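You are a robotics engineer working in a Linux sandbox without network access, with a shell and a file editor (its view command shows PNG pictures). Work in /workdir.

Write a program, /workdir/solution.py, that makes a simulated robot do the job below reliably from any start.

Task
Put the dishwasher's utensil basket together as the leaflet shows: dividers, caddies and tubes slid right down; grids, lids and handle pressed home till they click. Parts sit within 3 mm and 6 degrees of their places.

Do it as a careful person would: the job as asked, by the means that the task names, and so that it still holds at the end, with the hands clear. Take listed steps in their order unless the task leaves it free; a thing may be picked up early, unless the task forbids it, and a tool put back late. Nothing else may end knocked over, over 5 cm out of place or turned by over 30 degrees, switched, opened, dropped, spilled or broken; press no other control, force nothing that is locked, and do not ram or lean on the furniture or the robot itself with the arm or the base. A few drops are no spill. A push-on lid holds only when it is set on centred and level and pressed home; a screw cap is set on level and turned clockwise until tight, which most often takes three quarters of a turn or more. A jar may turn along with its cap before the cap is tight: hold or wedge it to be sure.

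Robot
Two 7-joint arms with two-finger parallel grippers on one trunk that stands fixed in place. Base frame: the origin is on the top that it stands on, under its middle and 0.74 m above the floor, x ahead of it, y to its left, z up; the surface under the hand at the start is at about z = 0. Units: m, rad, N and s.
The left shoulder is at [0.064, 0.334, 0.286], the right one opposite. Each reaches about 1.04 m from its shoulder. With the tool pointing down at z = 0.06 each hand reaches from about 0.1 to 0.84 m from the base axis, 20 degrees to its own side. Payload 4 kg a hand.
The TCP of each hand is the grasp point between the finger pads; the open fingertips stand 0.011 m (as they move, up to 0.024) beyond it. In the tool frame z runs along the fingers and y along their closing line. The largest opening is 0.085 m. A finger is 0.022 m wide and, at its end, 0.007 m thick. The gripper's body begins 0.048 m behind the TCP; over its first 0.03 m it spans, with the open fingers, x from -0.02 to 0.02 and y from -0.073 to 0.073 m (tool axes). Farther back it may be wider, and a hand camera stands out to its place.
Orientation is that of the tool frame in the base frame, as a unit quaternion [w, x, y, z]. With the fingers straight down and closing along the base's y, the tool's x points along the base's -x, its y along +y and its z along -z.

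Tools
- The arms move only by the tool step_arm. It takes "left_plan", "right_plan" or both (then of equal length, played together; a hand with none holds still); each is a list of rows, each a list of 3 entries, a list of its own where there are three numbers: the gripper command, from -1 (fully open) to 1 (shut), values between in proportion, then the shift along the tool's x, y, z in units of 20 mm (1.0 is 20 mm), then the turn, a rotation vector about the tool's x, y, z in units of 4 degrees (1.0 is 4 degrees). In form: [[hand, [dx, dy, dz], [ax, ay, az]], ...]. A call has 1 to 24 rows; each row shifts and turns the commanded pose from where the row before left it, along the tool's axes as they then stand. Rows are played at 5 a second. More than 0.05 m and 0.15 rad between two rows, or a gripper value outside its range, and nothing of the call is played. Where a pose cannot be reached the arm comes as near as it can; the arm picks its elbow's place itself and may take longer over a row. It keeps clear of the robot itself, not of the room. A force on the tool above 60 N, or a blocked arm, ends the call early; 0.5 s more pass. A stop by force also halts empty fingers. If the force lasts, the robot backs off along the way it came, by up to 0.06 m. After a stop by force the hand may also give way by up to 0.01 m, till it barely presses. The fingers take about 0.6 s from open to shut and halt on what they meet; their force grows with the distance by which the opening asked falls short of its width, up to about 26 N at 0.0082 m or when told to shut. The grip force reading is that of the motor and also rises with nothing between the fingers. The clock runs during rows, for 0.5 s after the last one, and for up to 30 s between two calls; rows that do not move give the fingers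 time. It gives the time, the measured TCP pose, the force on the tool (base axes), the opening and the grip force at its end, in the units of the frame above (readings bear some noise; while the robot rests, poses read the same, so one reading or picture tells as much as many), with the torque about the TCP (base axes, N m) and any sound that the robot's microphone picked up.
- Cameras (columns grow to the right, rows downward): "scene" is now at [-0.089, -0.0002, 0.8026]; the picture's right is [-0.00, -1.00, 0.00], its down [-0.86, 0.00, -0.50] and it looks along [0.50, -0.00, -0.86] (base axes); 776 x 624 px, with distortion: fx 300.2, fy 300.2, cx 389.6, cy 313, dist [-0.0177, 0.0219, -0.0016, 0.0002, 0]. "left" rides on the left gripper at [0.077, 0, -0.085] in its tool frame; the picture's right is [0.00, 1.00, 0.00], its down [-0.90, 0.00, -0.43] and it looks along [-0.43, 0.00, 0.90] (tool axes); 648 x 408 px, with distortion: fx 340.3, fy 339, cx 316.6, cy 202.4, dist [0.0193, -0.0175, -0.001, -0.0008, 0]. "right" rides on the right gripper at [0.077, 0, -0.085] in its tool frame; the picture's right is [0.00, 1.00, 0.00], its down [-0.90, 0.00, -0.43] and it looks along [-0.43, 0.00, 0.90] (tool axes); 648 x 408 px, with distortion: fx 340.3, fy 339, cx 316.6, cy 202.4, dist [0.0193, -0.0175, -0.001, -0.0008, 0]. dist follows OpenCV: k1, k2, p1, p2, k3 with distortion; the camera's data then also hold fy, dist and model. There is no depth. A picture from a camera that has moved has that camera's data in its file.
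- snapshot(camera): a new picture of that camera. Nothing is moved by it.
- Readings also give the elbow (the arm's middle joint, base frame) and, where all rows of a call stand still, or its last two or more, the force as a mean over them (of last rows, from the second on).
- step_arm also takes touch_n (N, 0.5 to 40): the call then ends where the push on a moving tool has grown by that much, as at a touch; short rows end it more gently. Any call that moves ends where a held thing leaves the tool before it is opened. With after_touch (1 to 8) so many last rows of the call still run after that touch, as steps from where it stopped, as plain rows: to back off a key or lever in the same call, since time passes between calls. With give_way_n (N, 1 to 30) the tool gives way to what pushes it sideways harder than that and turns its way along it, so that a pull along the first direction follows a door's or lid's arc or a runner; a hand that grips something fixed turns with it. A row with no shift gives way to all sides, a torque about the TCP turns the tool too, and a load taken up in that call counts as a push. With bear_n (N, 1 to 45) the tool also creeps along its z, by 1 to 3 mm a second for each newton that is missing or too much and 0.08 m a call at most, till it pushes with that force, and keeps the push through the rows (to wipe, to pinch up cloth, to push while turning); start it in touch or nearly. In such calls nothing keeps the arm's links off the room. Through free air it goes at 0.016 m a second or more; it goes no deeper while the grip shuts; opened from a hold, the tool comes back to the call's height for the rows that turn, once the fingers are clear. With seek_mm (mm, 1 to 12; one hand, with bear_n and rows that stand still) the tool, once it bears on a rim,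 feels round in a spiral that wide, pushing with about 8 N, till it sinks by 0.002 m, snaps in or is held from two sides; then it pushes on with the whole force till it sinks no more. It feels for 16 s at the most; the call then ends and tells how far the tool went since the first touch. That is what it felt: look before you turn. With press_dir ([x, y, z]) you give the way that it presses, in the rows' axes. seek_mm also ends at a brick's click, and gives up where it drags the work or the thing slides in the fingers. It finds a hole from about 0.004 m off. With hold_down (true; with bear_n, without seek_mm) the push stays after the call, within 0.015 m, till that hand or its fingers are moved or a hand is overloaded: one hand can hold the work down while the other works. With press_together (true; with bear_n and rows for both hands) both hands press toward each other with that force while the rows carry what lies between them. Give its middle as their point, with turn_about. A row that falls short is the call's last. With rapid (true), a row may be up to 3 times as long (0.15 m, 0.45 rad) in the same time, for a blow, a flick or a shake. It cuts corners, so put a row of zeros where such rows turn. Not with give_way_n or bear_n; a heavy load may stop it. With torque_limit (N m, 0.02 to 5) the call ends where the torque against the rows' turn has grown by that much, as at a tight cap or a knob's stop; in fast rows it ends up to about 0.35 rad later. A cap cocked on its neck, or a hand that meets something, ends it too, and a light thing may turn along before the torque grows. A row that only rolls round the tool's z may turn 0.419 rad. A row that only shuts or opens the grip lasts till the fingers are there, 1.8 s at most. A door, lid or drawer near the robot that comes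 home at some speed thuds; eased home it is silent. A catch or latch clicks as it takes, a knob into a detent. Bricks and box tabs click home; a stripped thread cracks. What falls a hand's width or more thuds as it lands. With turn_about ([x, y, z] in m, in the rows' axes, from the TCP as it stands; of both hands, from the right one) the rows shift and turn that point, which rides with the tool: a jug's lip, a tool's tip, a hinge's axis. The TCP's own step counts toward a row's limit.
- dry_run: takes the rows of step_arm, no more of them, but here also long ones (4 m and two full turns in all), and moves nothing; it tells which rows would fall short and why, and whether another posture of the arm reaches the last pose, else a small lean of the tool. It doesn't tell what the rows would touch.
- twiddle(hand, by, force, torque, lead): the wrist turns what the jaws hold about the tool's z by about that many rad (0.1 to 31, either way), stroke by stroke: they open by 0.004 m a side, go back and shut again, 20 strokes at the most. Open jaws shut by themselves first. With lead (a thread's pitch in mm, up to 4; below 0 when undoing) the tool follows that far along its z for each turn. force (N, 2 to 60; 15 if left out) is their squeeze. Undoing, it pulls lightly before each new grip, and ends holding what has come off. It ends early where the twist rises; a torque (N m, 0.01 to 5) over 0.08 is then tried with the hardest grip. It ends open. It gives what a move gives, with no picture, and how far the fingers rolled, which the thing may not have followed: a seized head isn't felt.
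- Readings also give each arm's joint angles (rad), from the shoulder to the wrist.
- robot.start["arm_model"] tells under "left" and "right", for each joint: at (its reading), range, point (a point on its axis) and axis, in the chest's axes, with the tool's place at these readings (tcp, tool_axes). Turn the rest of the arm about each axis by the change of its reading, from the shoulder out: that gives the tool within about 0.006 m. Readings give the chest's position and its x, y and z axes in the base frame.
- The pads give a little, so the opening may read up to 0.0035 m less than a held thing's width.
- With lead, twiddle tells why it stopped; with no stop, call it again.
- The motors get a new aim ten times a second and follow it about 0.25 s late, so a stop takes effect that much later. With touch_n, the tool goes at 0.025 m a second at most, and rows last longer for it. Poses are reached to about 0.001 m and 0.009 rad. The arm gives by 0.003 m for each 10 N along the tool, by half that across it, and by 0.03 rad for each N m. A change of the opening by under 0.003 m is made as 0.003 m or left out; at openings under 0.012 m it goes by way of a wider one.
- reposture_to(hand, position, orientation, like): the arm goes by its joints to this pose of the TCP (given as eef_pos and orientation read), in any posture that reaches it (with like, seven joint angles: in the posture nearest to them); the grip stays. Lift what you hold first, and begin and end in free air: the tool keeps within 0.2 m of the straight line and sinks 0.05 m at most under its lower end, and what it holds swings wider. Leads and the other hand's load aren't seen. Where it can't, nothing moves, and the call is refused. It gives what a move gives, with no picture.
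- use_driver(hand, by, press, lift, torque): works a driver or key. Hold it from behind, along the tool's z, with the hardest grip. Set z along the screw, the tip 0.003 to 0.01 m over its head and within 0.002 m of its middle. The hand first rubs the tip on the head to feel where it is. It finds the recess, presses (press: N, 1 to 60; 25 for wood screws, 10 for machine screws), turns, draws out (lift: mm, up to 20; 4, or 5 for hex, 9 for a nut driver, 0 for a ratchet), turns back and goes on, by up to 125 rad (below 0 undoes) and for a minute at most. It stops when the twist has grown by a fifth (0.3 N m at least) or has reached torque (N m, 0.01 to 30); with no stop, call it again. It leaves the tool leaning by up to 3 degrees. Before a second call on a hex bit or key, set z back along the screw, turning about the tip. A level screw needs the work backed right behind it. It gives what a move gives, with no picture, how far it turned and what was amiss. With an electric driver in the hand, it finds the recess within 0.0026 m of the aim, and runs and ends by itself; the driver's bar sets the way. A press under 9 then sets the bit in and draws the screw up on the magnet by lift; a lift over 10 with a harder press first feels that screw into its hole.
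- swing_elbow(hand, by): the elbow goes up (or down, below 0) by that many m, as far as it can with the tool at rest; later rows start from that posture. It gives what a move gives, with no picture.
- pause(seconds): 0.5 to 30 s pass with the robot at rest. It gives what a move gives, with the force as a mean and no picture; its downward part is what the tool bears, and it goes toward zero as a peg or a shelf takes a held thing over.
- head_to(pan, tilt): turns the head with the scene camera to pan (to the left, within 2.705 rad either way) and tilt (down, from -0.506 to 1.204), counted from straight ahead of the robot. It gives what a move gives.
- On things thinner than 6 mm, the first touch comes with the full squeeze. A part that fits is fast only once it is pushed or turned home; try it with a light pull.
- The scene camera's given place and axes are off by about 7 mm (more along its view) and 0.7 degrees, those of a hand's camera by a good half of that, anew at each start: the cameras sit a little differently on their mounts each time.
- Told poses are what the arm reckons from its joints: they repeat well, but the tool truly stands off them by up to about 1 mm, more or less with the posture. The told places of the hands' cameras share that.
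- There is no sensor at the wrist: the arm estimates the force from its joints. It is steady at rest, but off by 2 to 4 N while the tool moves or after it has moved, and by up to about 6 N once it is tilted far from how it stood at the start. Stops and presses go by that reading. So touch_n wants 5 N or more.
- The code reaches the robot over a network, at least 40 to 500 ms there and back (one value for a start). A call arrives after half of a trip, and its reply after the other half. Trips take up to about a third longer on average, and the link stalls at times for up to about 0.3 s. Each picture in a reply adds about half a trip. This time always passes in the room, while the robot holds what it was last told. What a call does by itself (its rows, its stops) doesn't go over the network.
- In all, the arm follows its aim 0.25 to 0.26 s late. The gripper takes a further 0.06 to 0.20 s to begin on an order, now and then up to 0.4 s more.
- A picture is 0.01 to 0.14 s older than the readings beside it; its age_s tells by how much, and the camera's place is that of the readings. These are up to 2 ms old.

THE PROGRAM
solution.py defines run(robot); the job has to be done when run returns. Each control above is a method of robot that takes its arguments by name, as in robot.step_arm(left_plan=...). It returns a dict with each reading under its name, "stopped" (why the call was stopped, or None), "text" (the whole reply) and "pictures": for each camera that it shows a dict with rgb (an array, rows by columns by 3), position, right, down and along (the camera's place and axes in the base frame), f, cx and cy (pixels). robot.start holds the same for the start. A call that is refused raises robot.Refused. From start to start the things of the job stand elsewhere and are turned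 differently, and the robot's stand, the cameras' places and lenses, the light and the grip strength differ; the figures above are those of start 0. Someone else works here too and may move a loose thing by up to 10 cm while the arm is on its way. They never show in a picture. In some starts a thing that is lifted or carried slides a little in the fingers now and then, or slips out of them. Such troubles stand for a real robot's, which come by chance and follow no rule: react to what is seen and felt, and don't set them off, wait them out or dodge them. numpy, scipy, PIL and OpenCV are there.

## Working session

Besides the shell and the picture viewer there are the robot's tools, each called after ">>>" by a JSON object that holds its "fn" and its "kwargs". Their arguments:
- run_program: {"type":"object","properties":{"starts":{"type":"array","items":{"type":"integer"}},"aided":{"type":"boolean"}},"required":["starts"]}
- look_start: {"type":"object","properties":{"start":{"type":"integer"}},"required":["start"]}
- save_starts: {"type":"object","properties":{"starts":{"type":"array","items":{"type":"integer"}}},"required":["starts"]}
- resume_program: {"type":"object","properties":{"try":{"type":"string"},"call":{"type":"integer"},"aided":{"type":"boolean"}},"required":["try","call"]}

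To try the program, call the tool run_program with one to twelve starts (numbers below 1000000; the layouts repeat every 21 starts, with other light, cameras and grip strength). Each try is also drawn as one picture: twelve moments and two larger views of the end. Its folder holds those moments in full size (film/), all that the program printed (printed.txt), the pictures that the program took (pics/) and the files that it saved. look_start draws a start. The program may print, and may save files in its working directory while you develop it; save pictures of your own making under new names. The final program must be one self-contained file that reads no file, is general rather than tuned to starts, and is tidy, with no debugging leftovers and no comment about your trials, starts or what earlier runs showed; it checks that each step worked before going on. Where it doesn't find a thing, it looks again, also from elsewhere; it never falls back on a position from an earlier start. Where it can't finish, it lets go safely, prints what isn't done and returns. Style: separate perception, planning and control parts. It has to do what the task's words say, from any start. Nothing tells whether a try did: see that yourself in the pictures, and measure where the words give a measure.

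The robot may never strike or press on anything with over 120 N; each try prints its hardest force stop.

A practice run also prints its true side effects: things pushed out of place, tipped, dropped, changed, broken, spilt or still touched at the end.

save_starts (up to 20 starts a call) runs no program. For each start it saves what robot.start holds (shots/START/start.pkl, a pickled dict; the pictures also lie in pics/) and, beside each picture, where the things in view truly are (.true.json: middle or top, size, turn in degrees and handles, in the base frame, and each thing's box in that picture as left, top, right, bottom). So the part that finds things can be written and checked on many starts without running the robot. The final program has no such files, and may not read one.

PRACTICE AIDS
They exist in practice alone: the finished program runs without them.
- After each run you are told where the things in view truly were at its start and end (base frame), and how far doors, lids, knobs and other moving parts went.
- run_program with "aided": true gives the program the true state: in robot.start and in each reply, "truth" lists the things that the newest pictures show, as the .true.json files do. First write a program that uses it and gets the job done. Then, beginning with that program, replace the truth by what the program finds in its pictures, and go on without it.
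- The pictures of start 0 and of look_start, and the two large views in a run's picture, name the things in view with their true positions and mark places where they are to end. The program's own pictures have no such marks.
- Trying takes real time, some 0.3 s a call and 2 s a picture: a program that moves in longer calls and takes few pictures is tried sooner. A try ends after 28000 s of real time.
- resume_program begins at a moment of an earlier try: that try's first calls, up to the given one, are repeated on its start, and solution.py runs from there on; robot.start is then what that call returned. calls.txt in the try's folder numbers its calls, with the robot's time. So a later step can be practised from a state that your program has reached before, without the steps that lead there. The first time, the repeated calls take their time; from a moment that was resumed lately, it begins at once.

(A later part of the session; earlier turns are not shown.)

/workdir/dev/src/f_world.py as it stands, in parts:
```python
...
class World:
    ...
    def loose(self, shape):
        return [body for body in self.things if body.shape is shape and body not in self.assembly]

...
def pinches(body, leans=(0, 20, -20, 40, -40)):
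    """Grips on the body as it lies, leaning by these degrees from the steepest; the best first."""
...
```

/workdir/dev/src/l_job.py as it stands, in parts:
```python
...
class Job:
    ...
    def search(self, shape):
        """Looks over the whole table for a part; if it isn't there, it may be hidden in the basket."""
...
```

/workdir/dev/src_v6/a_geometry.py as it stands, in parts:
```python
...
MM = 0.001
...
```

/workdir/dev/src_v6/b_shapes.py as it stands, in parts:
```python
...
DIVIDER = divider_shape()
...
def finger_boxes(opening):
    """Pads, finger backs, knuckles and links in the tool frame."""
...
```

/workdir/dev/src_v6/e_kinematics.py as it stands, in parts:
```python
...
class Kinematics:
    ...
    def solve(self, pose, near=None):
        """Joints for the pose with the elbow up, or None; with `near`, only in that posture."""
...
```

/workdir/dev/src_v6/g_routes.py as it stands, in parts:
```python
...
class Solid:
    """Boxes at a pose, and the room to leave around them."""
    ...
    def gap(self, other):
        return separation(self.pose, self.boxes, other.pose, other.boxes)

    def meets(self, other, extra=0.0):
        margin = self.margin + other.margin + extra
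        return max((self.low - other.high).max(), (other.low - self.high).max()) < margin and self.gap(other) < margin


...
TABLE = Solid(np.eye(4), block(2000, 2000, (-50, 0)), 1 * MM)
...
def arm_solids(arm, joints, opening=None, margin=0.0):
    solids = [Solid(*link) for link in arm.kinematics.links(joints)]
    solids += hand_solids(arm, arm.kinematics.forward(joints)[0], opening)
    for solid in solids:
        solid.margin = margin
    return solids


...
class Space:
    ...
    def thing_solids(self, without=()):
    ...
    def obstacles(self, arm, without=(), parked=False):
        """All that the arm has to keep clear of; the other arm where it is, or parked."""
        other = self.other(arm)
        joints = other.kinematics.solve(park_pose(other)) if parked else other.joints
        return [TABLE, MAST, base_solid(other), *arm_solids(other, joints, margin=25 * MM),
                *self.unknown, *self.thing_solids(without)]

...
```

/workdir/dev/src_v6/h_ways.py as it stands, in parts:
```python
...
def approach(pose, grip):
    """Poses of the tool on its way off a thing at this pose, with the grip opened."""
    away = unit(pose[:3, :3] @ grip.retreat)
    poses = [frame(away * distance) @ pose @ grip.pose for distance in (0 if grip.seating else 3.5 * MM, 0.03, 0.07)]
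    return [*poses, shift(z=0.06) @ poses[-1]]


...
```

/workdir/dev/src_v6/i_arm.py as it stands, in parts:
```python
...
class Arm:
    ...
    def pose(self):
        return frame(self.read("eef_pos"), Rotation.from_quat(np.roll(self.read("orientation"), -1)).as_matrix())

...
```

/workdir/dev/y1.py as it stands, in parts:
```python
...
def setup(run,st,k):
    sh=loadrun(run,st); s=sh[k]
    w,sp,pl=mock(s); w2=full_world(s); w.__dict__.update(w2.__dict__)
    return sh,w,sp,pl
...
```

View /tmp/o.png

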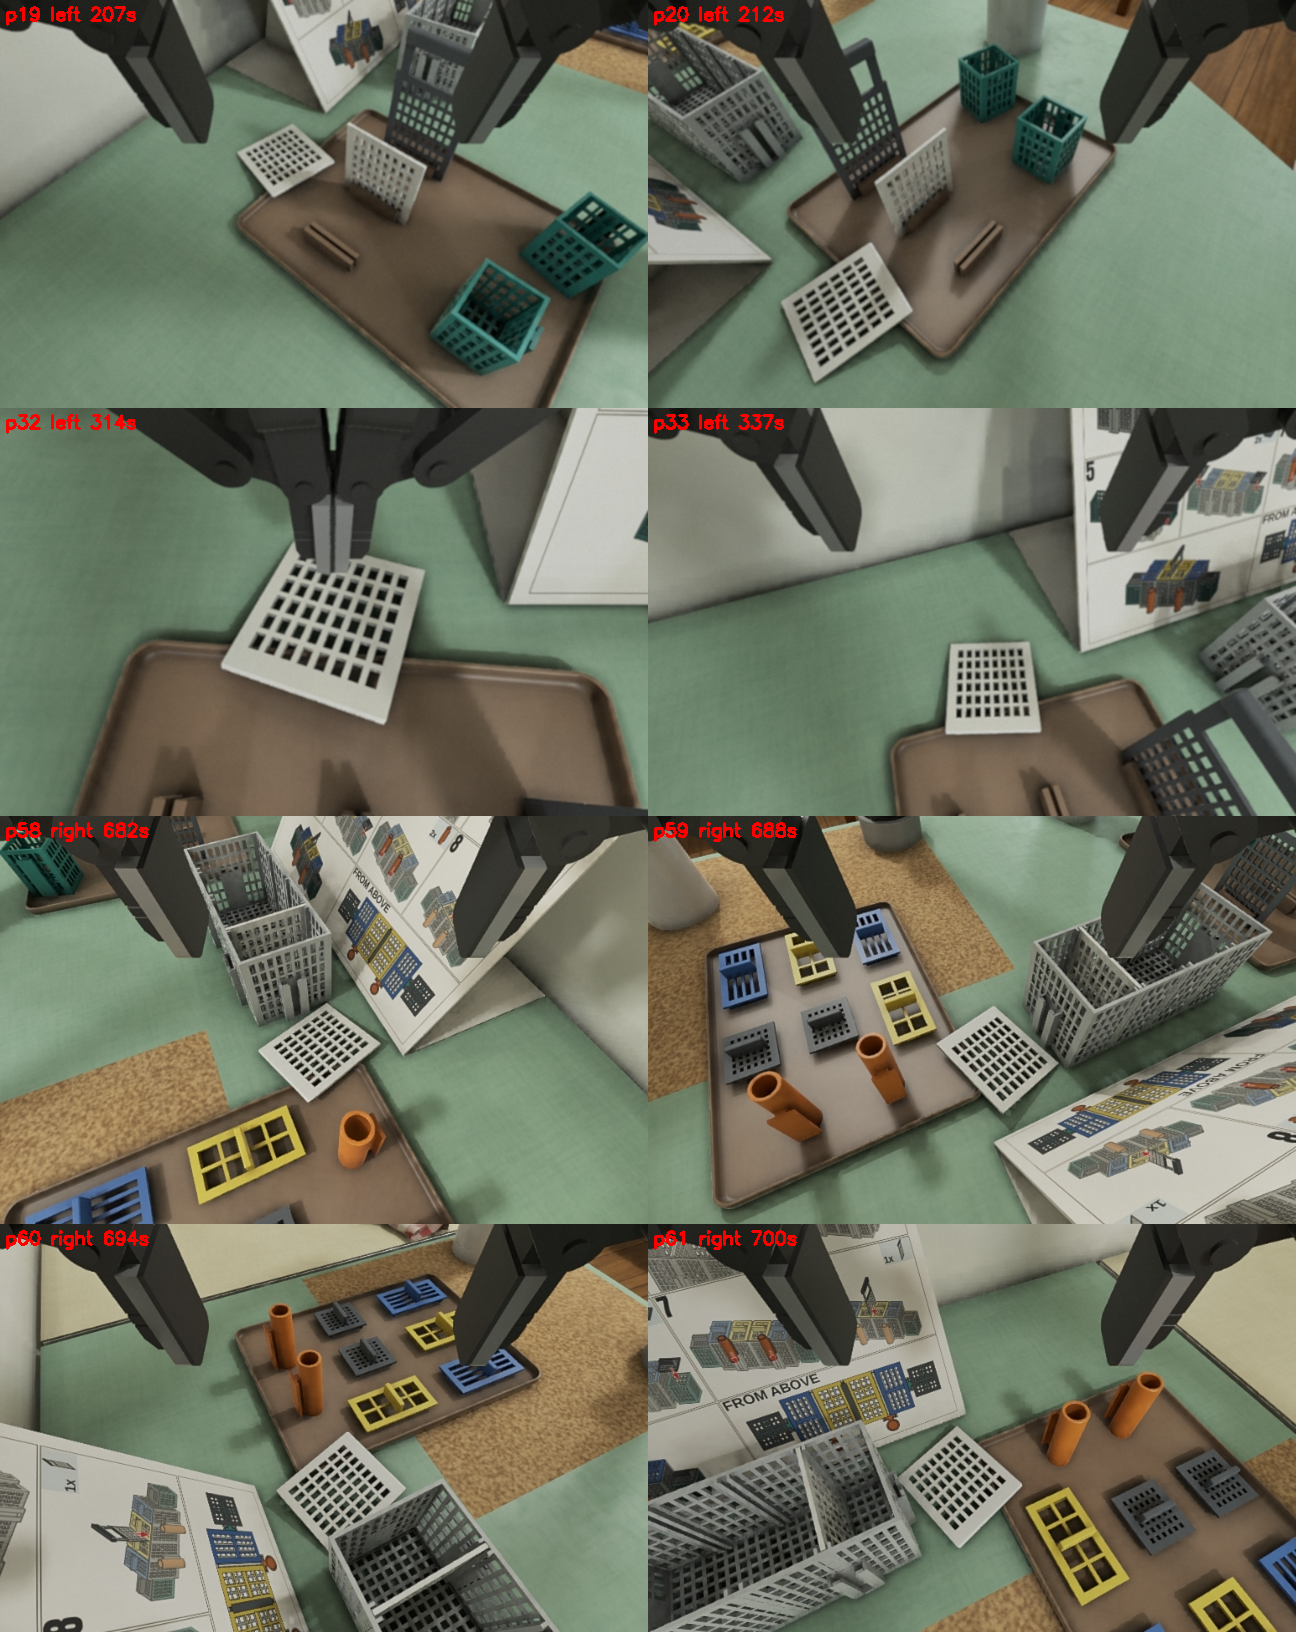

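```bash
cd /workdir/dev; cat mock.py v2.py | head -60; cat > a1.py <<'E'
from y1 import *
for k in (32,62,86):
    sh,w,sp,pl=setup(30,6,k)
    part=w.loose(DIVIDER)[0]; print(k,part.middle,part.pose[:3,:3].round(2).tolist())
    gs=pinches(part); print(len(gs),'grips')
    for g in gs[:14]:
        poses=approach(part.pose,g)
        around=[TABLE,*sp.thing_solids([part])]
        f=Solid(poses[0],finger_boxes(g.width))
        out=[]
        for arm in sp.arms:
            obs=sp.obstacles(arm,[part],parked=True)+[Solid(part.pose,part.shape.hull,0.3*MM)]
            j=None;why='ok'
            for i,p in enumerate(poses):
                j=arm.kinematics.solve(p,j)
                if j is None: why=f'reach{i}';break
                hit=[(a,b,round(s.gap(o)*1e3,1)) for a,s in enumerate(arm_solids(arm,j,g.opening)) for b,o in enumerate(obs) if s.meets(o)]
                if hit: why=f'p{i} {hit[:3]}/{len(obs)}';break
            out.append(why)
        print(round(g.width*1e3),round(g.cost,1),poses[0][:3,3].round(3),poses[0][:3,2].round(2),'fingers',[(i,round(f.gap(o)*1e3,1)) for i,o in enumerate(around) if f.meets(o)],out)
    print([b.shape.name for b in w.things if b is not part])
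E
python3 a1.py; grep -n "def finger_boxes" -B8 -A32 src/b_shapes.py
```

```text
from sh import *
class MockArm:
    def __init__(s,name,shot):
        s.name=name; s.kinematics=KIN[name]; s.joints=np.array(shot['joints'][name]); s.opening=shot['openings'][name]; s.load=None; s.grip=None
        s.pose=s.aim=s.kinematics.forward(s.joints)[0]
        s.camera=frame((0.077,0,-0.085),squared_up(np.column_stack([[0,1,0],[-0.9,0,-0.43],[-0.43,0,0.9]])))
    @property
    def held(s): return inverse(s.grip.pose)
def mock(shot):
    w=World(); w.things=world_of(shot); w.basket=w.things[0]
    sp=Space(w,[MockArm(n,shot) for n in ('left','right')]); sp.unknown=[]
    return w,sp,Planner(w,sp)
def why(sp,arm,poses,opening,without):
    obs=sp.obstacles(arm,without,parked=True); j=None
    for n,pose in enumerate(poses):
        j=arm.kinematics.solve(pose,j)
        if j is None: return f'no ik at {n}'
        for i,s in enumerate(arm_solids(arm,j,opening)):
            for k,o in enumerate(obs+[base_solid(arm)]*(i>1)):
                if s.meets(o): return f'pose {n} solid {i} obstacle {k}/{len(obs)} at {np.round((o.low+o.high)/2,2)} sep {s.gap(o)*1e3:.1f}'
    return 'ok'
from sh import *
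from f_world import *
np.set_printoptions(precision=1)
def full_world(s):
    w=World(); w.things=world_of(s); w.basket=w.things[0]
    for seat,f in zip(w.seats,s['seats']):
        if f:
            if HANDLING[seat.shape].railed:
                seat.part=min([b for b in w.things if b.shape.name==seat.shape.name],key=lambda b:np.linalg.norm(b.pose[:3,3]-(w.basket.pose@seat.pose)[:3,3]))
            else:
                p=Body(seat.shape,w.host(seat).pose@seat.pose); w.things.append(p); w.fill(seat,p)
    return w
if __name__=='__main__':
  sh=loadrun(15,int(sys.argv[1])); last=-10
  for k in range(17,len(sh)-1):
    a,b=sh[k],sh[k+1]
    if a['load'] and b['cam']!=a['cam'] and k>last+6:
        last=k
        w=full_world(a); vs=[view_of(a),view_of(b)]; before=[v.pose for v in vs]; p0=w.basket.pose
        ag=[agreement([v],w.basket,w.things)[0] for v in vs]
        fit(vs,{w.basket:Play(p0,STANDING)},w.things[1:],[(0.1*MM,)*3+(0.0003,)*3,(2*MM,)*3+(0.006,)*3],reaches=(3,3,2,1.5))
        m=w.basket.middle
        e=apply(vs[1].pose@inverse(before[1]),m)-m
        print(k,a['load'],a['cam'],np.round(ag,2).tolist(),np.round([agreement([v],w.basket,w.things)[0] for v in vs],2).tolist(),'basket',tw(p0,w.basket.pose),'cam',tw(np.eye(4),inverse(before[1])@vs[1].pose),'at basket',e/MM)
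32 [0.53 0.45 0.01] [[-0.16, 0.33, 0.93], [0.01, 0.94, -0.33], [-0.99, -0.04, -0.15]]
20 grips
83 1.6 [0.53 0.45 0.02] [-0.01 -0.04 -1.  ] fingers [(11, np.float64(-2.5))] ['p0 [(2, 16, np.float64(-2.2)), (2, 23, np.float64(-0.1))]/24', 'reach0']
83 1.6 [0.53 0.45 0.02] [-0.01 -0.04 -1.  ] fingers [(11, np.float64(-2.5))] ['p0 [(2, 16, np.float64(-2.4)), (2, 23, np.float64(-0.2))]/24', 'reach0']
83 2.4 [0.51 0.45 0.02] [-0.01 -0.04 -1.  ] fingers [(11, np.float64(-0.6))] ['p0 [(2, 16, np.float64(0.2)), (2, 23, np.float64(-0.1))]/24', 'reach0']
83 2.4 [0.51 0.45 0.02] [-0.01 -0.04 -1.  ] fingers [(11, np.float64(-0.6))] ['p0 [(2, 16, np.float64(0.2)), (2, 23, np.float64(-0.2))]/24', 'reach0']
83 2.4 [0.55 0.44 0.01] [-0.01 -0.04 -1.  ] fingers [(0, np.float64(-0.8))] ['p0 [(2, 0, np.float64(-0.0)), (2, 23, np.float64(-0.1))]/24', 'reach0']
83 2.4 [0.55 0.44 0.01] [-0.01 -0.04 -1.  ] fingers [(0, np.float64(-0.8))] ['p0 [(2, 0, np.float64(-0.0)), (2, 23, np.float64(-0.2))]/24', 'reach0']
83 3.1 [0.53 0.45 0.03] [-0.01 -0.04 -1.  ] fingers [] ['p0 [(2, 23, np.float64(-0.1))]/24', 'reach0']
83 3.1 [0.53 0.45 0.03] [-0.01 -0.04 -1.  ] fingers [] ['p0 [(2, 23, np.float64(-0.2))]/24', 'reach0']
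83 3.1 [0.5  0.46 0.02] [-0.01 -0.04 -1.  ] fingers [(11, np.float64(-1.6))] ['p0 [(2, 16, np.float64(-0.9)), (2, 23, np.float64(-0.1))]/24', 'reach0']
83 3.1 [0.5  0.46 0.02] [-0.01 -0.04 -1.  ] fingers [(11, np.float64(-1.6))] ['p0 [(2, 16, np.float64(-0.9)), (2, 23, np.float64(-0.2))]/24', 'reach0']
83 3.1 [0.57 0.43 0.01] [-0.01 -0.04 -1.  ] fingers [(0, np.float64(-3.7))] ['p0 [(2, 0, np.float64(-2.9)), (2, 23, np.float64(-0.1))]/24', 'reach0']
83 3.1 [0.57 0.43 0.01] [-0.01 -0.04 -1.  ] fingers [(0, np.float64(-3.7))] ['p0 [(2, 0, np.float64(-2.9)), (2, 23, np.float64(-0.2))]/24', 'reach0']
83 3.9 [0.52 0.45 0.03] [-0.01 -0.04 -1.  ] fingers [] ['p0 [(2, 23, np.float64(-0.1))]/24', 'reach0']
83 3.9 [0.52 0.45 0.03] [-0.01 -0.04 -1.  ] fingers [] ['p0 [(2, 23, np.float64(-0.2))]/24', 'reach0']
['basket', 'leaflet', 'caddy', 'caddy', 'tube', 'tube', 'spoon grid', 'spoon grid', 'fork grid', 'fork grid', 'tray', 'tray', 'caddy lid', 'caddy lid', 'handle']
62 [ 0.47 -0.03  0.01] [[0.0, 0.31, 0.95], [0.14, -0.94, 0.31], [0.99, 0.13, -0.04]]
20 grips
83 1.9 [ 0.47 -0.03  0.01] [ 0.04 -0.12 -0.99] fingers [(0, np.float64(-3.9)), (1, np.float64(-25.8))] ['p0 [(2, 0, np.float64(-3.2)), (2, 6, np.float64(-26.3)), (2, 23, np.float64(0.3))]/24', 'p0 [(2, 0, np.float64(-3.3)), (2, 6, np.float64(-27.6)), (2, 23, np.float64(-0.2))]/24']
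83 1.9 [ 0.47 -0.03  0.01] [ 0.04 -0.12 -0.99] fingers [(0, np.float64(-3.9)), (1, np.float64(-25.8))] ['p0 [(2, 0, np.float64(-3.2)), (2, 6, np.float64(-26.5))]/24', 'p0 [(2, 0, np.float64(-3.3)), (2, 6, np.float64(-27.6)), (2, 23, np.float64(-0.3))]/24']
83 2.6 [ 0.45 -0.04  0.01] [ 0.04 -0.12 -0.99] fingers [(0, np.float64(-3.1)), (1, np.float64(-20.5))] ['p0 [(2, 0, np.float64(-2.4)), (2, 6, np.float64(-21.1))]/24', 'p0 [(2, 0, np.float64(-2.5)), (2, 6, np.float64(-23.1)), (2, 23, np.float64(-0.2))]/24']
83 2.6 [ 0.45 -0.04  0.01] [ 0.04 -0.12 -0.99] fingers [(0, np.float64(-3.1)), (1, np.float64(-20.5))] ['p0 [(2, 0, np.float64(-2.4)), (2, 6, np.float64(-21.2))]/24', 'p0 [(2, 0, np.float64(-2.5)), (2, 6, np.float64(-23.2)), (2, 23, np.float64(-0.3))]/24']
83 2.6 [ 0.48 -0.02  0.01] [ 0.04 -0.12 -0.99] fingers [(0, np.float64(-4.8)), (1, np.float64(-23.3)), (12, np.float64(-1.2))] ['p0 [(2, 0, np.float64(-4.1)), (2, 6, np.float64(-30.5)), (2, 17, np.float64(-0.3))]/24', 'p0 [(2, 0, np.float64(-4.2)), (2, 6, np.float64(-32.6)), (2, 17, np.float64(-0.2))]/24']
83 2.6 [ 0.48 -0.02  0.01] [ 0.04 -0.12 -0.99] fingers [(0, np.float64(-4.8)), (1, np.float64(-23.3)), (12, np.float64(-1.2))] ['p0 [(2, 0, np.float64(-4.1)), (2, 6, np.float64(-30.7)), (2, 17, np.float64(-0.3))]/24', 'p0 [(2, 0, np.float64(-4.2)), (2, 6, np.float64(-32.7)), (2, 17, np.float64(-0.2))]/24']
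83 3.4 [ 0.47 -0.03  0.03] [ 0.04 -0.12 -0.99] fingers [(1, np.float64(-27.1))] ['p0 [(2, 6, np.float64(-26.6))]/24', 'p0 [(2, 6, np.float64(-28.7))]/24']
83 3.4 [ 0.47 -0.03  0.03] [ 0.04 -0.12 -0.99] fingers [(1, np.float64(-27.1))] ['p0 [(2, 6, np.float64(-26.8))]/24', 'p0 [(2, 6, np.float64(-28.8))]/24']
83 3.4 [ 0.43 -0.04  0.02] [ 0.04 -0.12 -0.99] fingers [(0, np.float64(-2.3)), (1, np.float64(-10.3))] ['p0 [(2, 0, np.float64(-1.6)), (2, 6, np.float64(-9.0))]/24', 'p0 [(2, 0, np.float64(-1.6)), (2, 6, np.float64(-9.7)), (2, 23, np.float64(-0.2))]/24']
83 3.4 [ 0.43 -0.04  0.02] [ 0.04 -0.12 -0.99] fingers [(0, np.float64(-2.3)), (1, np.float64(-10.3))] ['p0 [(2, 0, np.float64(-1.6)), (2, 6, np.float64(-9.2))]/24', 'p0 [(2, 0, np.float64(-1.7)), (2, 6, np.float64(-9.8)), (2, 23, np.float64(-0.3))]/24']
83 3.4 [ 0.5  -0.02  0.01] [ 0.04 -0.12 -0.99] fingers [(0, np.float64(-5.6)), (1, np.float64(-18.0))] ['p0 [(2, 0, np.float64(-4.9)), (2, 6, np.float64(-35.7)), (2, 7, np.float64(-1.6))]/24', 'p0 [(2, 0, np.float64(-5.0)), (2, 6, np.float64(-37.9)), (2, 7, np.float64(-1.6))]/24']
83 3.4 [ 0.5  -0.02  0.01] [ 0.04 -0.12 -0.99] fingers [(0, np.float64(-5.6)), (1, np.float64(-18.0))] ['p0 [(2, 0, np.float64(-4.9)), (2, 6, np.float64(-35.9)), (2, 23, np.float64(0.3))]/24', 'p0 [(2, 0, np.float64(-5.0)), (2, 6, np.float64(-38.0)), (2, 23, np.float64(-0.3))]/24']
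83 4.1 [ 0.45 -0.04  0.03] [ 0.04 -0.12 -0.99] fingers [(1, np.float64(-21.9))] ['p0 [(2, 6, np.float64(-21.4))]/24', 'p0 [(2, 6, np.float64(-23.5))]/24']
83 4.1 [ 0.45 -0.04  0.03] [ 0.04 -0.12 -0.99] fingers [(1, np.float64(-21.9))] ['p0 [(2, 6, np.float64(-21.6))]/24', 'p0 [(2, 6, np.float64(-23.6))]/24']
['basket', 'leaflet', 'caddy', 'caddy', 'tube', 'tube', 'spoon grid', 'spoon grid', 'fork grid', 'fork grid', 'tray', 'tray', 'caddy lid', 'caddy lid', 'handle']
86 [ 0.49 -0.02  0.01] [[-0.02, 0.26, 0.96], [0.14, -0.95, 0.26], [0.99, 0.14, -0.02]]
20 grips
83 1.9 [ 0.49 -0.02  0.01] [ 0.04 -0.14 -0.99] fingers [(0, np.float64(-5.3)), (1, np.float64(-17.4)), (12, np.float64(-0.4))] ['p0 [(2, 0, np.float64(-4.6)), (2, 6, np.float64(-35.3)), (2, 17, np.float64(0.4))]/24', 'p0 [(2, 0, np.float64(-4.7)), (2, 6, np.float64(-37.4)), (2, 17, np.float64(0.6))]/24']
83 1.9 [ 0.49 -0.02  0.01] [ 0.04 -0.14 -0.99] fingers [(0, np.float64(-5.3)), (1, np.float64(-17.4)), (12, np.float64(-0.4))] ['p0 [(2, 0, np.float64(-4.6)), (2, 6, np.float64(-35.4)), (2, 17, np.float64(0.4))]/24', 'p0 [(2, 0, np.float64(-4.7)), (2, 6, np.float64(-37.5)), (2, 17, np.float64(0.6))]/24']
83 2.7 [ 0.47 -0.03  0.01] [ 0.04 -0.14 -0.99] fingers [(0, np.float64(-4.9)), (1, np.float64(-21.8)), (12, np.float64(1.2))] ['p0 [(2, 0, np.float64(-4.2)), (2, 6, np.float64(-30.9)), (2, 17, np.float64(2.3))]/24', 'p0 [(2, 0, np.float64(-4.3)), (2, 6, np.float64(-33.0)), (2, 17, np.float64(2.2))]/24']
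83 2.7 [ 0.47 -0.03  0.01] [ 0.04 -0.14 -0.99] fingers [(0, np.float64(-4.9)), (1, np.float64(-21.8)), (12, np.float64(1.2))] ['p0 [(2, 0, np.float64(-4.2)), (2, 6, np.float64(-31.0)), (2, 17, np.float64(2.2))]/24', 'p0 [(2, 0, np.float64(-4.3)), (2, 6, np.float64(-33.1)), (2, 17, np.float64(2.1))]/24']
83 2.7 [ 0.51 -0.01  0.01] [ 0.04 -0.14 -0.99] fingers [(0, np.float64(-5.6)), (1, np.float64(-13.0))] ['p0 [(2, 0, np.float64(-4.9)), (2, 6, np.float64(-32.6)), (2, 7, np.float64(-6.4))]/24', 'p0 [(2, 0, np.float64(-5.0)), (2, 6, np.float64(-32.1)), (2, 7, np.float64(-6.4))]/24']
83 2.7 [ 0.51 -0.01  0.01] [ 0.04 -0.14 -0.99] fingers [(0, np.float64(-5.6)), (1, np.float64(-13.0))] ['p0 [(2, 0, np.float64(-5.0)), (2, 6, np.float64(-32.4)), (2, 23, np.float64(0.2))]/24', 'p0 [(2, 0, np.float64(-5.0)), (2, 6, np.float64(-32.0)), (2, 23, np.float64(-0.3))]/24']
83 3.4 [ 0.49 -0.02  0.02] [ 0.04 -0.14 -0.99] fingers [(1, np.float64(-16.0))] ['p0 [(2, 6, np.float64(-36.7))]/24', 'p0 [(2, 6, np.float64(-37.0))]/24']
83 3.4 [ 0.49 -0.02  0.02] [ 0.04 -0.14 -0.99] fingers [(1, np.float64(-16.0))] ['p0 [(2, 6, np.float64(-36.8))]/24', 'p0 [(2, 6, np.float64(-37.0))]/24']
83 3.4 [ 0.45 -0.03  0.01] [ 0.04 -0.14 -0.99] fingers [(0, np.float64(-4.5)), (1, np.float64(-26.2))] ['p0 [(2, 0, np.float64(-3.8)), (2, 6, np.float64(-27.9)), (2, 23, np.float64(0.2))]/24', 'p0 [(2, 0, np.float64(-3.9)), (2, 6, np.float64(-28.6)), (2, 23, np.float64(-0.2))]/24']
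83 3.4 [ 0.45 -0.03  0.01] [ 0.04 -0.14 -0.99] fingers [(0, np.float64(-4.5)), (1, np.float64(-26.2))] ['p0 [(2, 0, np.float64(-3.8)), (2, 6, np.float64(-28.0)), (2, 23, np.float64(0.3))]/24', 'p0 [(2, 0, np.float64(-3.9)), (2, 6, np.float64(-28.7)), (2, 23, np.float64(-0.2))]/24']
83 3.4 [ 0.53 -0.01  0.01] [ 0.04 -0.14 -0.99] fingers [(0, np.float64(-6.0)), (1, np.float64(-21.3)), (2, np.float64(-5.2)), (16, np.float64(-5.2))] ['p0 [(2, 0, np.float64(-5.3)), (2, 6, np.float64(-22.2)), (2, 7, np.float64(-22.6))]/24', 'p0 [(2, 0, np.float64(-5.4)), (2, 6, np.float64(-22.2)), (2, 7, np.float64(-22.6))]/24']
83 3.4 [ 0.53 -0.01  0.01] [ 0.04 -0.14 -0.99] fingers [(0, np.float64(-6.0)), (1, np.float64(-21.3)), (2, np.float64(-5.2)), (16, np.float64(-5.2))] ['p0 [(2, 0, np.float64(-5.3)), (2, 6, np.float64(-22.0)), (2, 7, np.float64(-4.4))]/24', 'p0 [(2, 0, np.float64(-5.4)), (2, 6, np.float64(-22.1)), (2, 7, np.float64(-4.3))]/24']
83 4.2 [ 0.47 -0.02  0.02] [ 0.04 -0.14 -0.99] fingers [(1, np.float64(-20.3))] ['p0 [(2, 6, np.float64(-32.3))]/24', 'p0 [(2, 6, np.float64(-34.4))]/24']
83 4.2 [ 0.47 -0.02  0.02] [ 0.04 -0.14 -0.99] fingers [(1, np.float64(-20.3))] ['p0 [(2, 6, np.float64(-32.5))]/24', 'p0 [(2, 6, np.float64(-34.5))]/24']
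['basket', 'leaflet', 'caddy', 'caddy', 'tube', 'tube', 'spoon grid', 'spoon grid', 'fork grid', 'fork grid', 'tray', 'tray', 'caddy lid', 'caddy lid', 'handle']
215-LID = cover_shape("caddy lid", "dark", 25, 28, dict(x=holes(6, 6.5, 3.15), y=holes(6, 7.5, 4.45)))
216-
217-
218-def fingertip(opening):
219-    """How far the fingertips stand beyond the TCP."""
220-    return np.sqrt(57.5 ** 2 - (opening / 2 / MM - 5.7) ** 2) * MM - 33 * MM
221-
222-
223:def finger_boxes(opening):
224-    """Pads, finger backs, knuckles and links in the tool frame."""
225-    gap, tip = opening / 2 / MM, fingertip(opening) / MM
226-    boxes = []
227-    for side in (-1, 1):
228-        span = lambda inner, outer: (side * inner, side * outer)
229-        boxes += [block(11.3, span(gap, gap + 7.5), (tip - 38, tip)),
230-                  block(8, span(gap, gap + 13.5), (tip - 44, tip - 4)),
231-                  block(14, span(gap + 3, gap + 19), (tip - 54, tip - 39)),
232-                  block(14, span(gap + 3, gap + 27), (tip - 56, tip - 46)),
233-                  block(20, span(max(gap - 8, 3), min(gap + 38, 73)), (tip - 72, tip - 52))]
234-    return np.array(boxes)
235-
236-
237-def hand_boxes(opening):
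238-    """The fingers, the gripper's body, its camera and the wrist in the tool frame."""
239-    gap = opening / 2 / MM
240-    body = [block(19, 62 + 0.2 * gap, (-94, -66)), block(19, 54 + 0.45 * gap, (-66, -46)), block(37, 39, (-245, -97)),
241-            block((-54, -28), 17, (-119, -80)), block((35, 97), 15, (-126, -80)),
242-            block((35, 80), 48, (-167, -136)), block(48, 48, (-355, -240))]
243-    return np.concatenate([finger_boxes(opening), body])
```

```bash
cd /workdir/dev; cat src/e_kinematics.py; sed -n 1,122p src/a_geometry.py
```

```text
from d_finding import *  #DEV


# ======================================================================
# Planning: the arms' reach
# ======================================================================

DOWN = turn(y=np.pi)


def euler_zyz(matrix):
    tilt = np.arctan2(np.hypot(matrix[0, 2], matrix[1, 2]), matrix[2, 2])
    first = np.arctan2(matrix[1, 2], matrix[0, 2])
    rest = rotation((0, -tilt, 0)) @ rotation((0, 0, -first)) @ matrix
    last = heading(rest)
    return np.array([first, tilt, last]), np.array([wrap(first + np.pi), -tilt, wrap(last + np.pi)])


class Kinematics:
    """One arm, as a ball shoulder, an elbow and a ball wrist."""

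    def __init__(self, model, chest):
        self.at, self.limits = np.array(model["at"]), np.array(model["range"])
        self.points = apply(chest, model["point"])
        self.axes = unit(model["axis"]) @ chest[:3, :3].T
        self.tool = chest @ frame(model["tcp"], squared_up(np.transpose(model["tool_axes"])))
        self.upright, points, axes = self.forward(np.zeros(7))
        self.signs = np.sign(axes.sum(1))
        self.shoulder = np.r_[points[0, :2], points[1, 2]]
        self.upper, self.fore, self.hand = np.diff([*points[1::2, 2], self.upright[2, 3]])

    def forward(self, joints):
        """The tool's pose, and a point on each joint's axis and its direction."""
        carried, points, axes = np.eye(4), [], []
        for point, axis, angle in zip(self.points, self.axes, joints - self.at):
            points.append(apply(carried, point))
            axes.append(carried[:3, :3] @ axis)
            spin = rotation(axis * angle)
            carried = carried @ frame(point - spin @ point, spin)
        return carried @ self.tool, np.array(points), np.array(axes)

    def postures(self, pose, swivel):
        line = pose[:3, 3] - self.hand * pose[:3, 2] - self.shoulder
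        cosine = (line @ line - self.upper ** 2 - self.fore ** 2) / (2 * self.upper * self.fore)
        if not -1 < cosine < np.cos(0.45):
            return
        elbow, bearing = np.arccos(cosine), np.arctan2(line[1], line[0])
        pitch = np.arccos(unit(line)[2]) - np.arctan2(self.fore * np.sin(elbow), self.upper + self.fore * cosine)
        upper = rotation(unit(line) * swivel) @ rotation((0, 0, bearing)) @ rotation((0, pitch, 0))
        shoulder = min(euler_zyz(upper), key=lambda angles: abs(angles[2])) if swivel else (bearing, pitch, 0)
        fore = upper @ rotation((0, elbow, 0))
        for wrist in euler_zyz(fore.T @ pose[:3, :3] @ self.upright[:3, :3].T):
            yield np.r_[shoulder, elbow, wrist] * self.signs

    def room(self, joints):
        """How far the joints are from their limits, the rolling ones counting for half."""
        return np.min(np.minimum(joints - self.limits[:, 0], self.limits[:, 1] - joints) / (2, 1, 2, 1, 2, 1, 2))

    def solve(self, pose, near=None):
        """Joints for the pose with the elbow up, or None; with `near`, only in that posture."""
        for swivel in (0, 0.3, -0.3):
            for joints in self.postures(pose, swivel):
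                like = abs(joints[4]) < 2.0 if near is None else np.abs(joints - near)[4:].max() < 1.2
                if like and self.room(joints) > 0.04:
                    return joints
        return None

    def links(self, joints):
        """The upper arm and forearm as boxes."""
        _, points, axes = self.forward(joints)
        return [(frame(points[k], np.column_stack([axes[k], np.cross(along, axes[k]), along])),
                 block(55, 50, (-45, length / MM + 45))[None])
                for k, length in ((1, self.upper), (3, self.fore))
                for along in [axes[k + 1] * self.signs[k + 1]]]
from contextlib import contextmanager, suppress
from copy import copy
from dataclasses import dataclass, replace
from functools import cached_property, lru_cache
from itertools import islice, product, takewhile

import cv2
import numpy as np
from scipy.spatial import ConvexHull, cKDTree
from scipy.spatial.transform import Rotation

MM = 0.001
DEG = np.pi / 180
UP = np.array([0.0, 0.0, 1.0])


# ======================================================================
# Geometry
# ======================================================================

def rotation(vector):
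    return cv2.Rodrigues(np.asarray(vector, float))[0]


def rotation_vector(matrix):
    return Rotation.from_matrix(matrix[:3, :3]).as_rotvec()


def frame(position=(0, 0, 0), axes=None):
    pose = np.eye(4)
    pose[:3, 3] = position
    if axes is not None:
        pose[:3, :3] = axes
    return pose


def shift(x=0.0, y=0.0, z=0.0):
    return frame((x, y, z))


def turn(x=0.0, y=0.0, z=0.0):
    return frame(axes=rotation((x, y, z)))


def inverse(pose):
    return np.linalg.inv(pose)


def apply(pose, points):
    return np.asarray(points) @ pose[:3, :3].T + pose[:3, 3]


def nudge(pose, twist):
    """The pose shifted and turned about its own origin, along the outer axes."""
    return frame(pose[:3, 3] + twist[:3], rotation(twist[3:]) @ pose[:3, :3])


def twist_between(start, end):
    return np.r_[end[:3, 3] - start[:3, 3], rotation_vector(end[:3, :3] @ start[:3, :3].T)]


def gap_between(start, end):
    twist = twist_between(start, end)
    return np.linalg.norm(twist[:3]), np.linalg.norm(twist[3:])


def heading(pose):
    return np.arctan2(pose[1, 0], pose[0, 0])


def levelled(pose, height=0.0):
    return shift(*pose[:2, 3], height) @ turn(z=heading(pose))


def wrap(angle):
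    return (angle + np.pi) % (2 * np.pi) - np.pi


def unit(vectors):
    vectors = np.asarray(vectors, float)
    return vectors / np.maximum(np.linalg.norm(vectors, axis=-1, keepdims=True), 1e-12)


def squared_up(matrix):
    left, _, right = np.linalg.svd(matrix)
    return left @ right


def ray_spans(origin, rays, boxes):
    """Where each ray enters and leaves each box, in multiples of the ray."""
    rays = np.where(np.abs(rays) < 1e-9, 1e-9, rays).astype(np.float32)
    corners = (boxes - origin).astype(np.float32)
    enter, leave = None, None
    for axis in range(3):
        low = corners[None, :, 0, axis] / rays[:, axis, None]
        high = corners[None, :, 1, axis] / rays[:, axis, None]
        near, far = np.minimum(low, high), np.maximum(low, high)
        enter = near if enter is None else np.maximum(enter, near)
        leave = far if leave is None else np.minimum(leave, far)
    return enter, leave


def box_distance(points, boxes):
    """Signed distance of each point from the nearest of the boxes."""
    middle, half = boxes.mean(1), (boxes[:, 1] - boxes[:, 0]) / 2
    excess = np.abs(points[:, None] - middle) - half
    outside = np.linalg.norm(np.maximum(excess, 0), axis=2)
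    return (outside + np.minimum(excess.max(2), 0)).min(1)


def separation(pose, boxes, other_pose, other_boxes):
    """Least gap between two sets of boxes; below zero where they overlap."""
    own, other = pose[:3, :3], other_pose[:3, :3]
    axes = np.vstack([own.T, other.T, np.cross(own.T[:, None], other.T[None]).reshape(9, 3)])
    axes = unit(axes[np.linalg.norm(axes, axis=1) > 1e-3])
    middles = [apply(p, b.mean(1)) @ axes.T for p, b in ((pose, boxes), (other_pose, other_boxes))]
    radii = [(b[:, 1] - b[:, 0]) / 2 @ np.abs(axes @ r).T for r, b in ((own, boxes), (other, other_boxes))]
    return (np.abs(middles[0][:, None] - middles[1]) - radii[0][:, None] - radii[1]).max(2).min()


def blend(start, end, share):
    return nudge(start, share * twist_between(start, end))
```

```bash
cd /workdir/runs; python3 - <<'E'
import re,glob,collections
st=collections.defaultdict(list)
for f in sorted(glob.glob('0*/log.txt')):
    if int(f[:3])<15: continue
    cur=None
    for l in open(f):
        m=re.search(r'== (\w+ ?(?:grid|lid)?)',l)
        if m: cur=m[1].strip()
        m=re.search(r'  seat ([0-9.]+) (.*)',l)
        if m:
            st[cur].append(float(m[1]))
            if float(m[1])<0.54: print(f[:-8],cur,l.strip()[:130])
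for k,v in st.items(): v=sorted(v); print(k,len(v),v[:6],v[len(v)//2])
E
```

```text
015_start4 tube 1135.9 c585 p130   seat 0.49 [-1.7 -3.2  1.5  0.7  1.  -0.9] truth[4.4, 2.8, 1.7, -0.5] tilt 0
015_start4 tube 1278.5 c650 p143   seat 0.28 [ 0.4 -0.2 -1.8 -0.1  0.3  0. ] truth[0.6, -0.9, -1.6, 0.8] tilt 0
015_start6 tube 1007.7 c550 p122   seat 0.43 [-0.5 -0.8 -0.  -0.4  0.6 -0.2] truth[0.3, 0.8, 0.2, 0.1] tilt 0
015_start6 tube 1062.8 c587 p131   seat 0.52 [-0.8 -0.6  0.3 -0.3  0.6 -0.6] truth[0.6, 1.1, 0.5, -0.4] tilt 0
015_start8 tube 1403.7 c773 p195   seat 0.48 [-0.6 -0.2 -0.6  0.2  0.8 -0.1] truth[2.5, -1.1, -0.3, 0.7] tilt 0
015_start8 tube 1461.5 c810 p204   seat 0.3 [-1.6 -2.6  1.6 -0.2  1.1 -0.6] truth[2.5, 2.2, 1.8, -0.0] tilt 0
015_start8 tube 1520.2 c837 p209   seat 0.34 [ 0.1  0.5 -1.9  0.1  1.   0.8] truth[-1.4, -0.7, -1.6, 1.4] tilt 0
022_start16 divider 473.4 c183 p44   seat 0.37 [ 0.  -0.7  3.9 -1.   0.2 -0.2] truth[4.4, 25.9, 5.9, 77.9] tilt 70
026_start37 handle 1835.8 c846 p189   seat 0.5 [-0.1  0.1 -0.3 -0.   0.2  0. ] truth[-0.8, 0.5, -0.3, -0.4] tilt 0
027_start33 divider 246.8 c104 p26   seat 0.51 [ 0.1  0.4 -0.2  0.1  0.2 -0. ] truth[-0.2, -0.7, -0.2, -0.3] tilt 0
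030_start1 divider 632.5 c262 p63   seat 0.51 [-0.3  0.7  0.1  0.1 -0.   0.4] truth[-0.6, 0.9, 0.2, 0.2] tilt 0
030_start9 divider 878.5 c357 p88   seat 0.44 [-0.5  0.5  0.2  0.   0.   0. ] truth[-0.1, 0.4, 0.1, -0.1] tilt 0
divider 89 [0.37, 0.44, 0.51, 0.51, 0.54, 0.55] 0.76
spoon grid 50 [0.66, 0.66, 0.69, 0.7, 0.71, 0.71] 0.77
fork grid 49 [0.67, 0.67, 0.68, 0.69, 0.7, 0.7] 0.74
caddy 48 [0.62, 0.65, 0.66, 0.68, 0.7, 0.71] 0.76
caddy lid 49 [0.61, 0.62, 0.63, 0.64, 0.64, 0.64] 0.69
tube 46 [0.28, 0.3, 0.34, 0.43, 0.48, 0.49] 0.65
handle 22 [0.5, 0.62, 0.62, 0.62, 0.63, 0.63] 0.68
```

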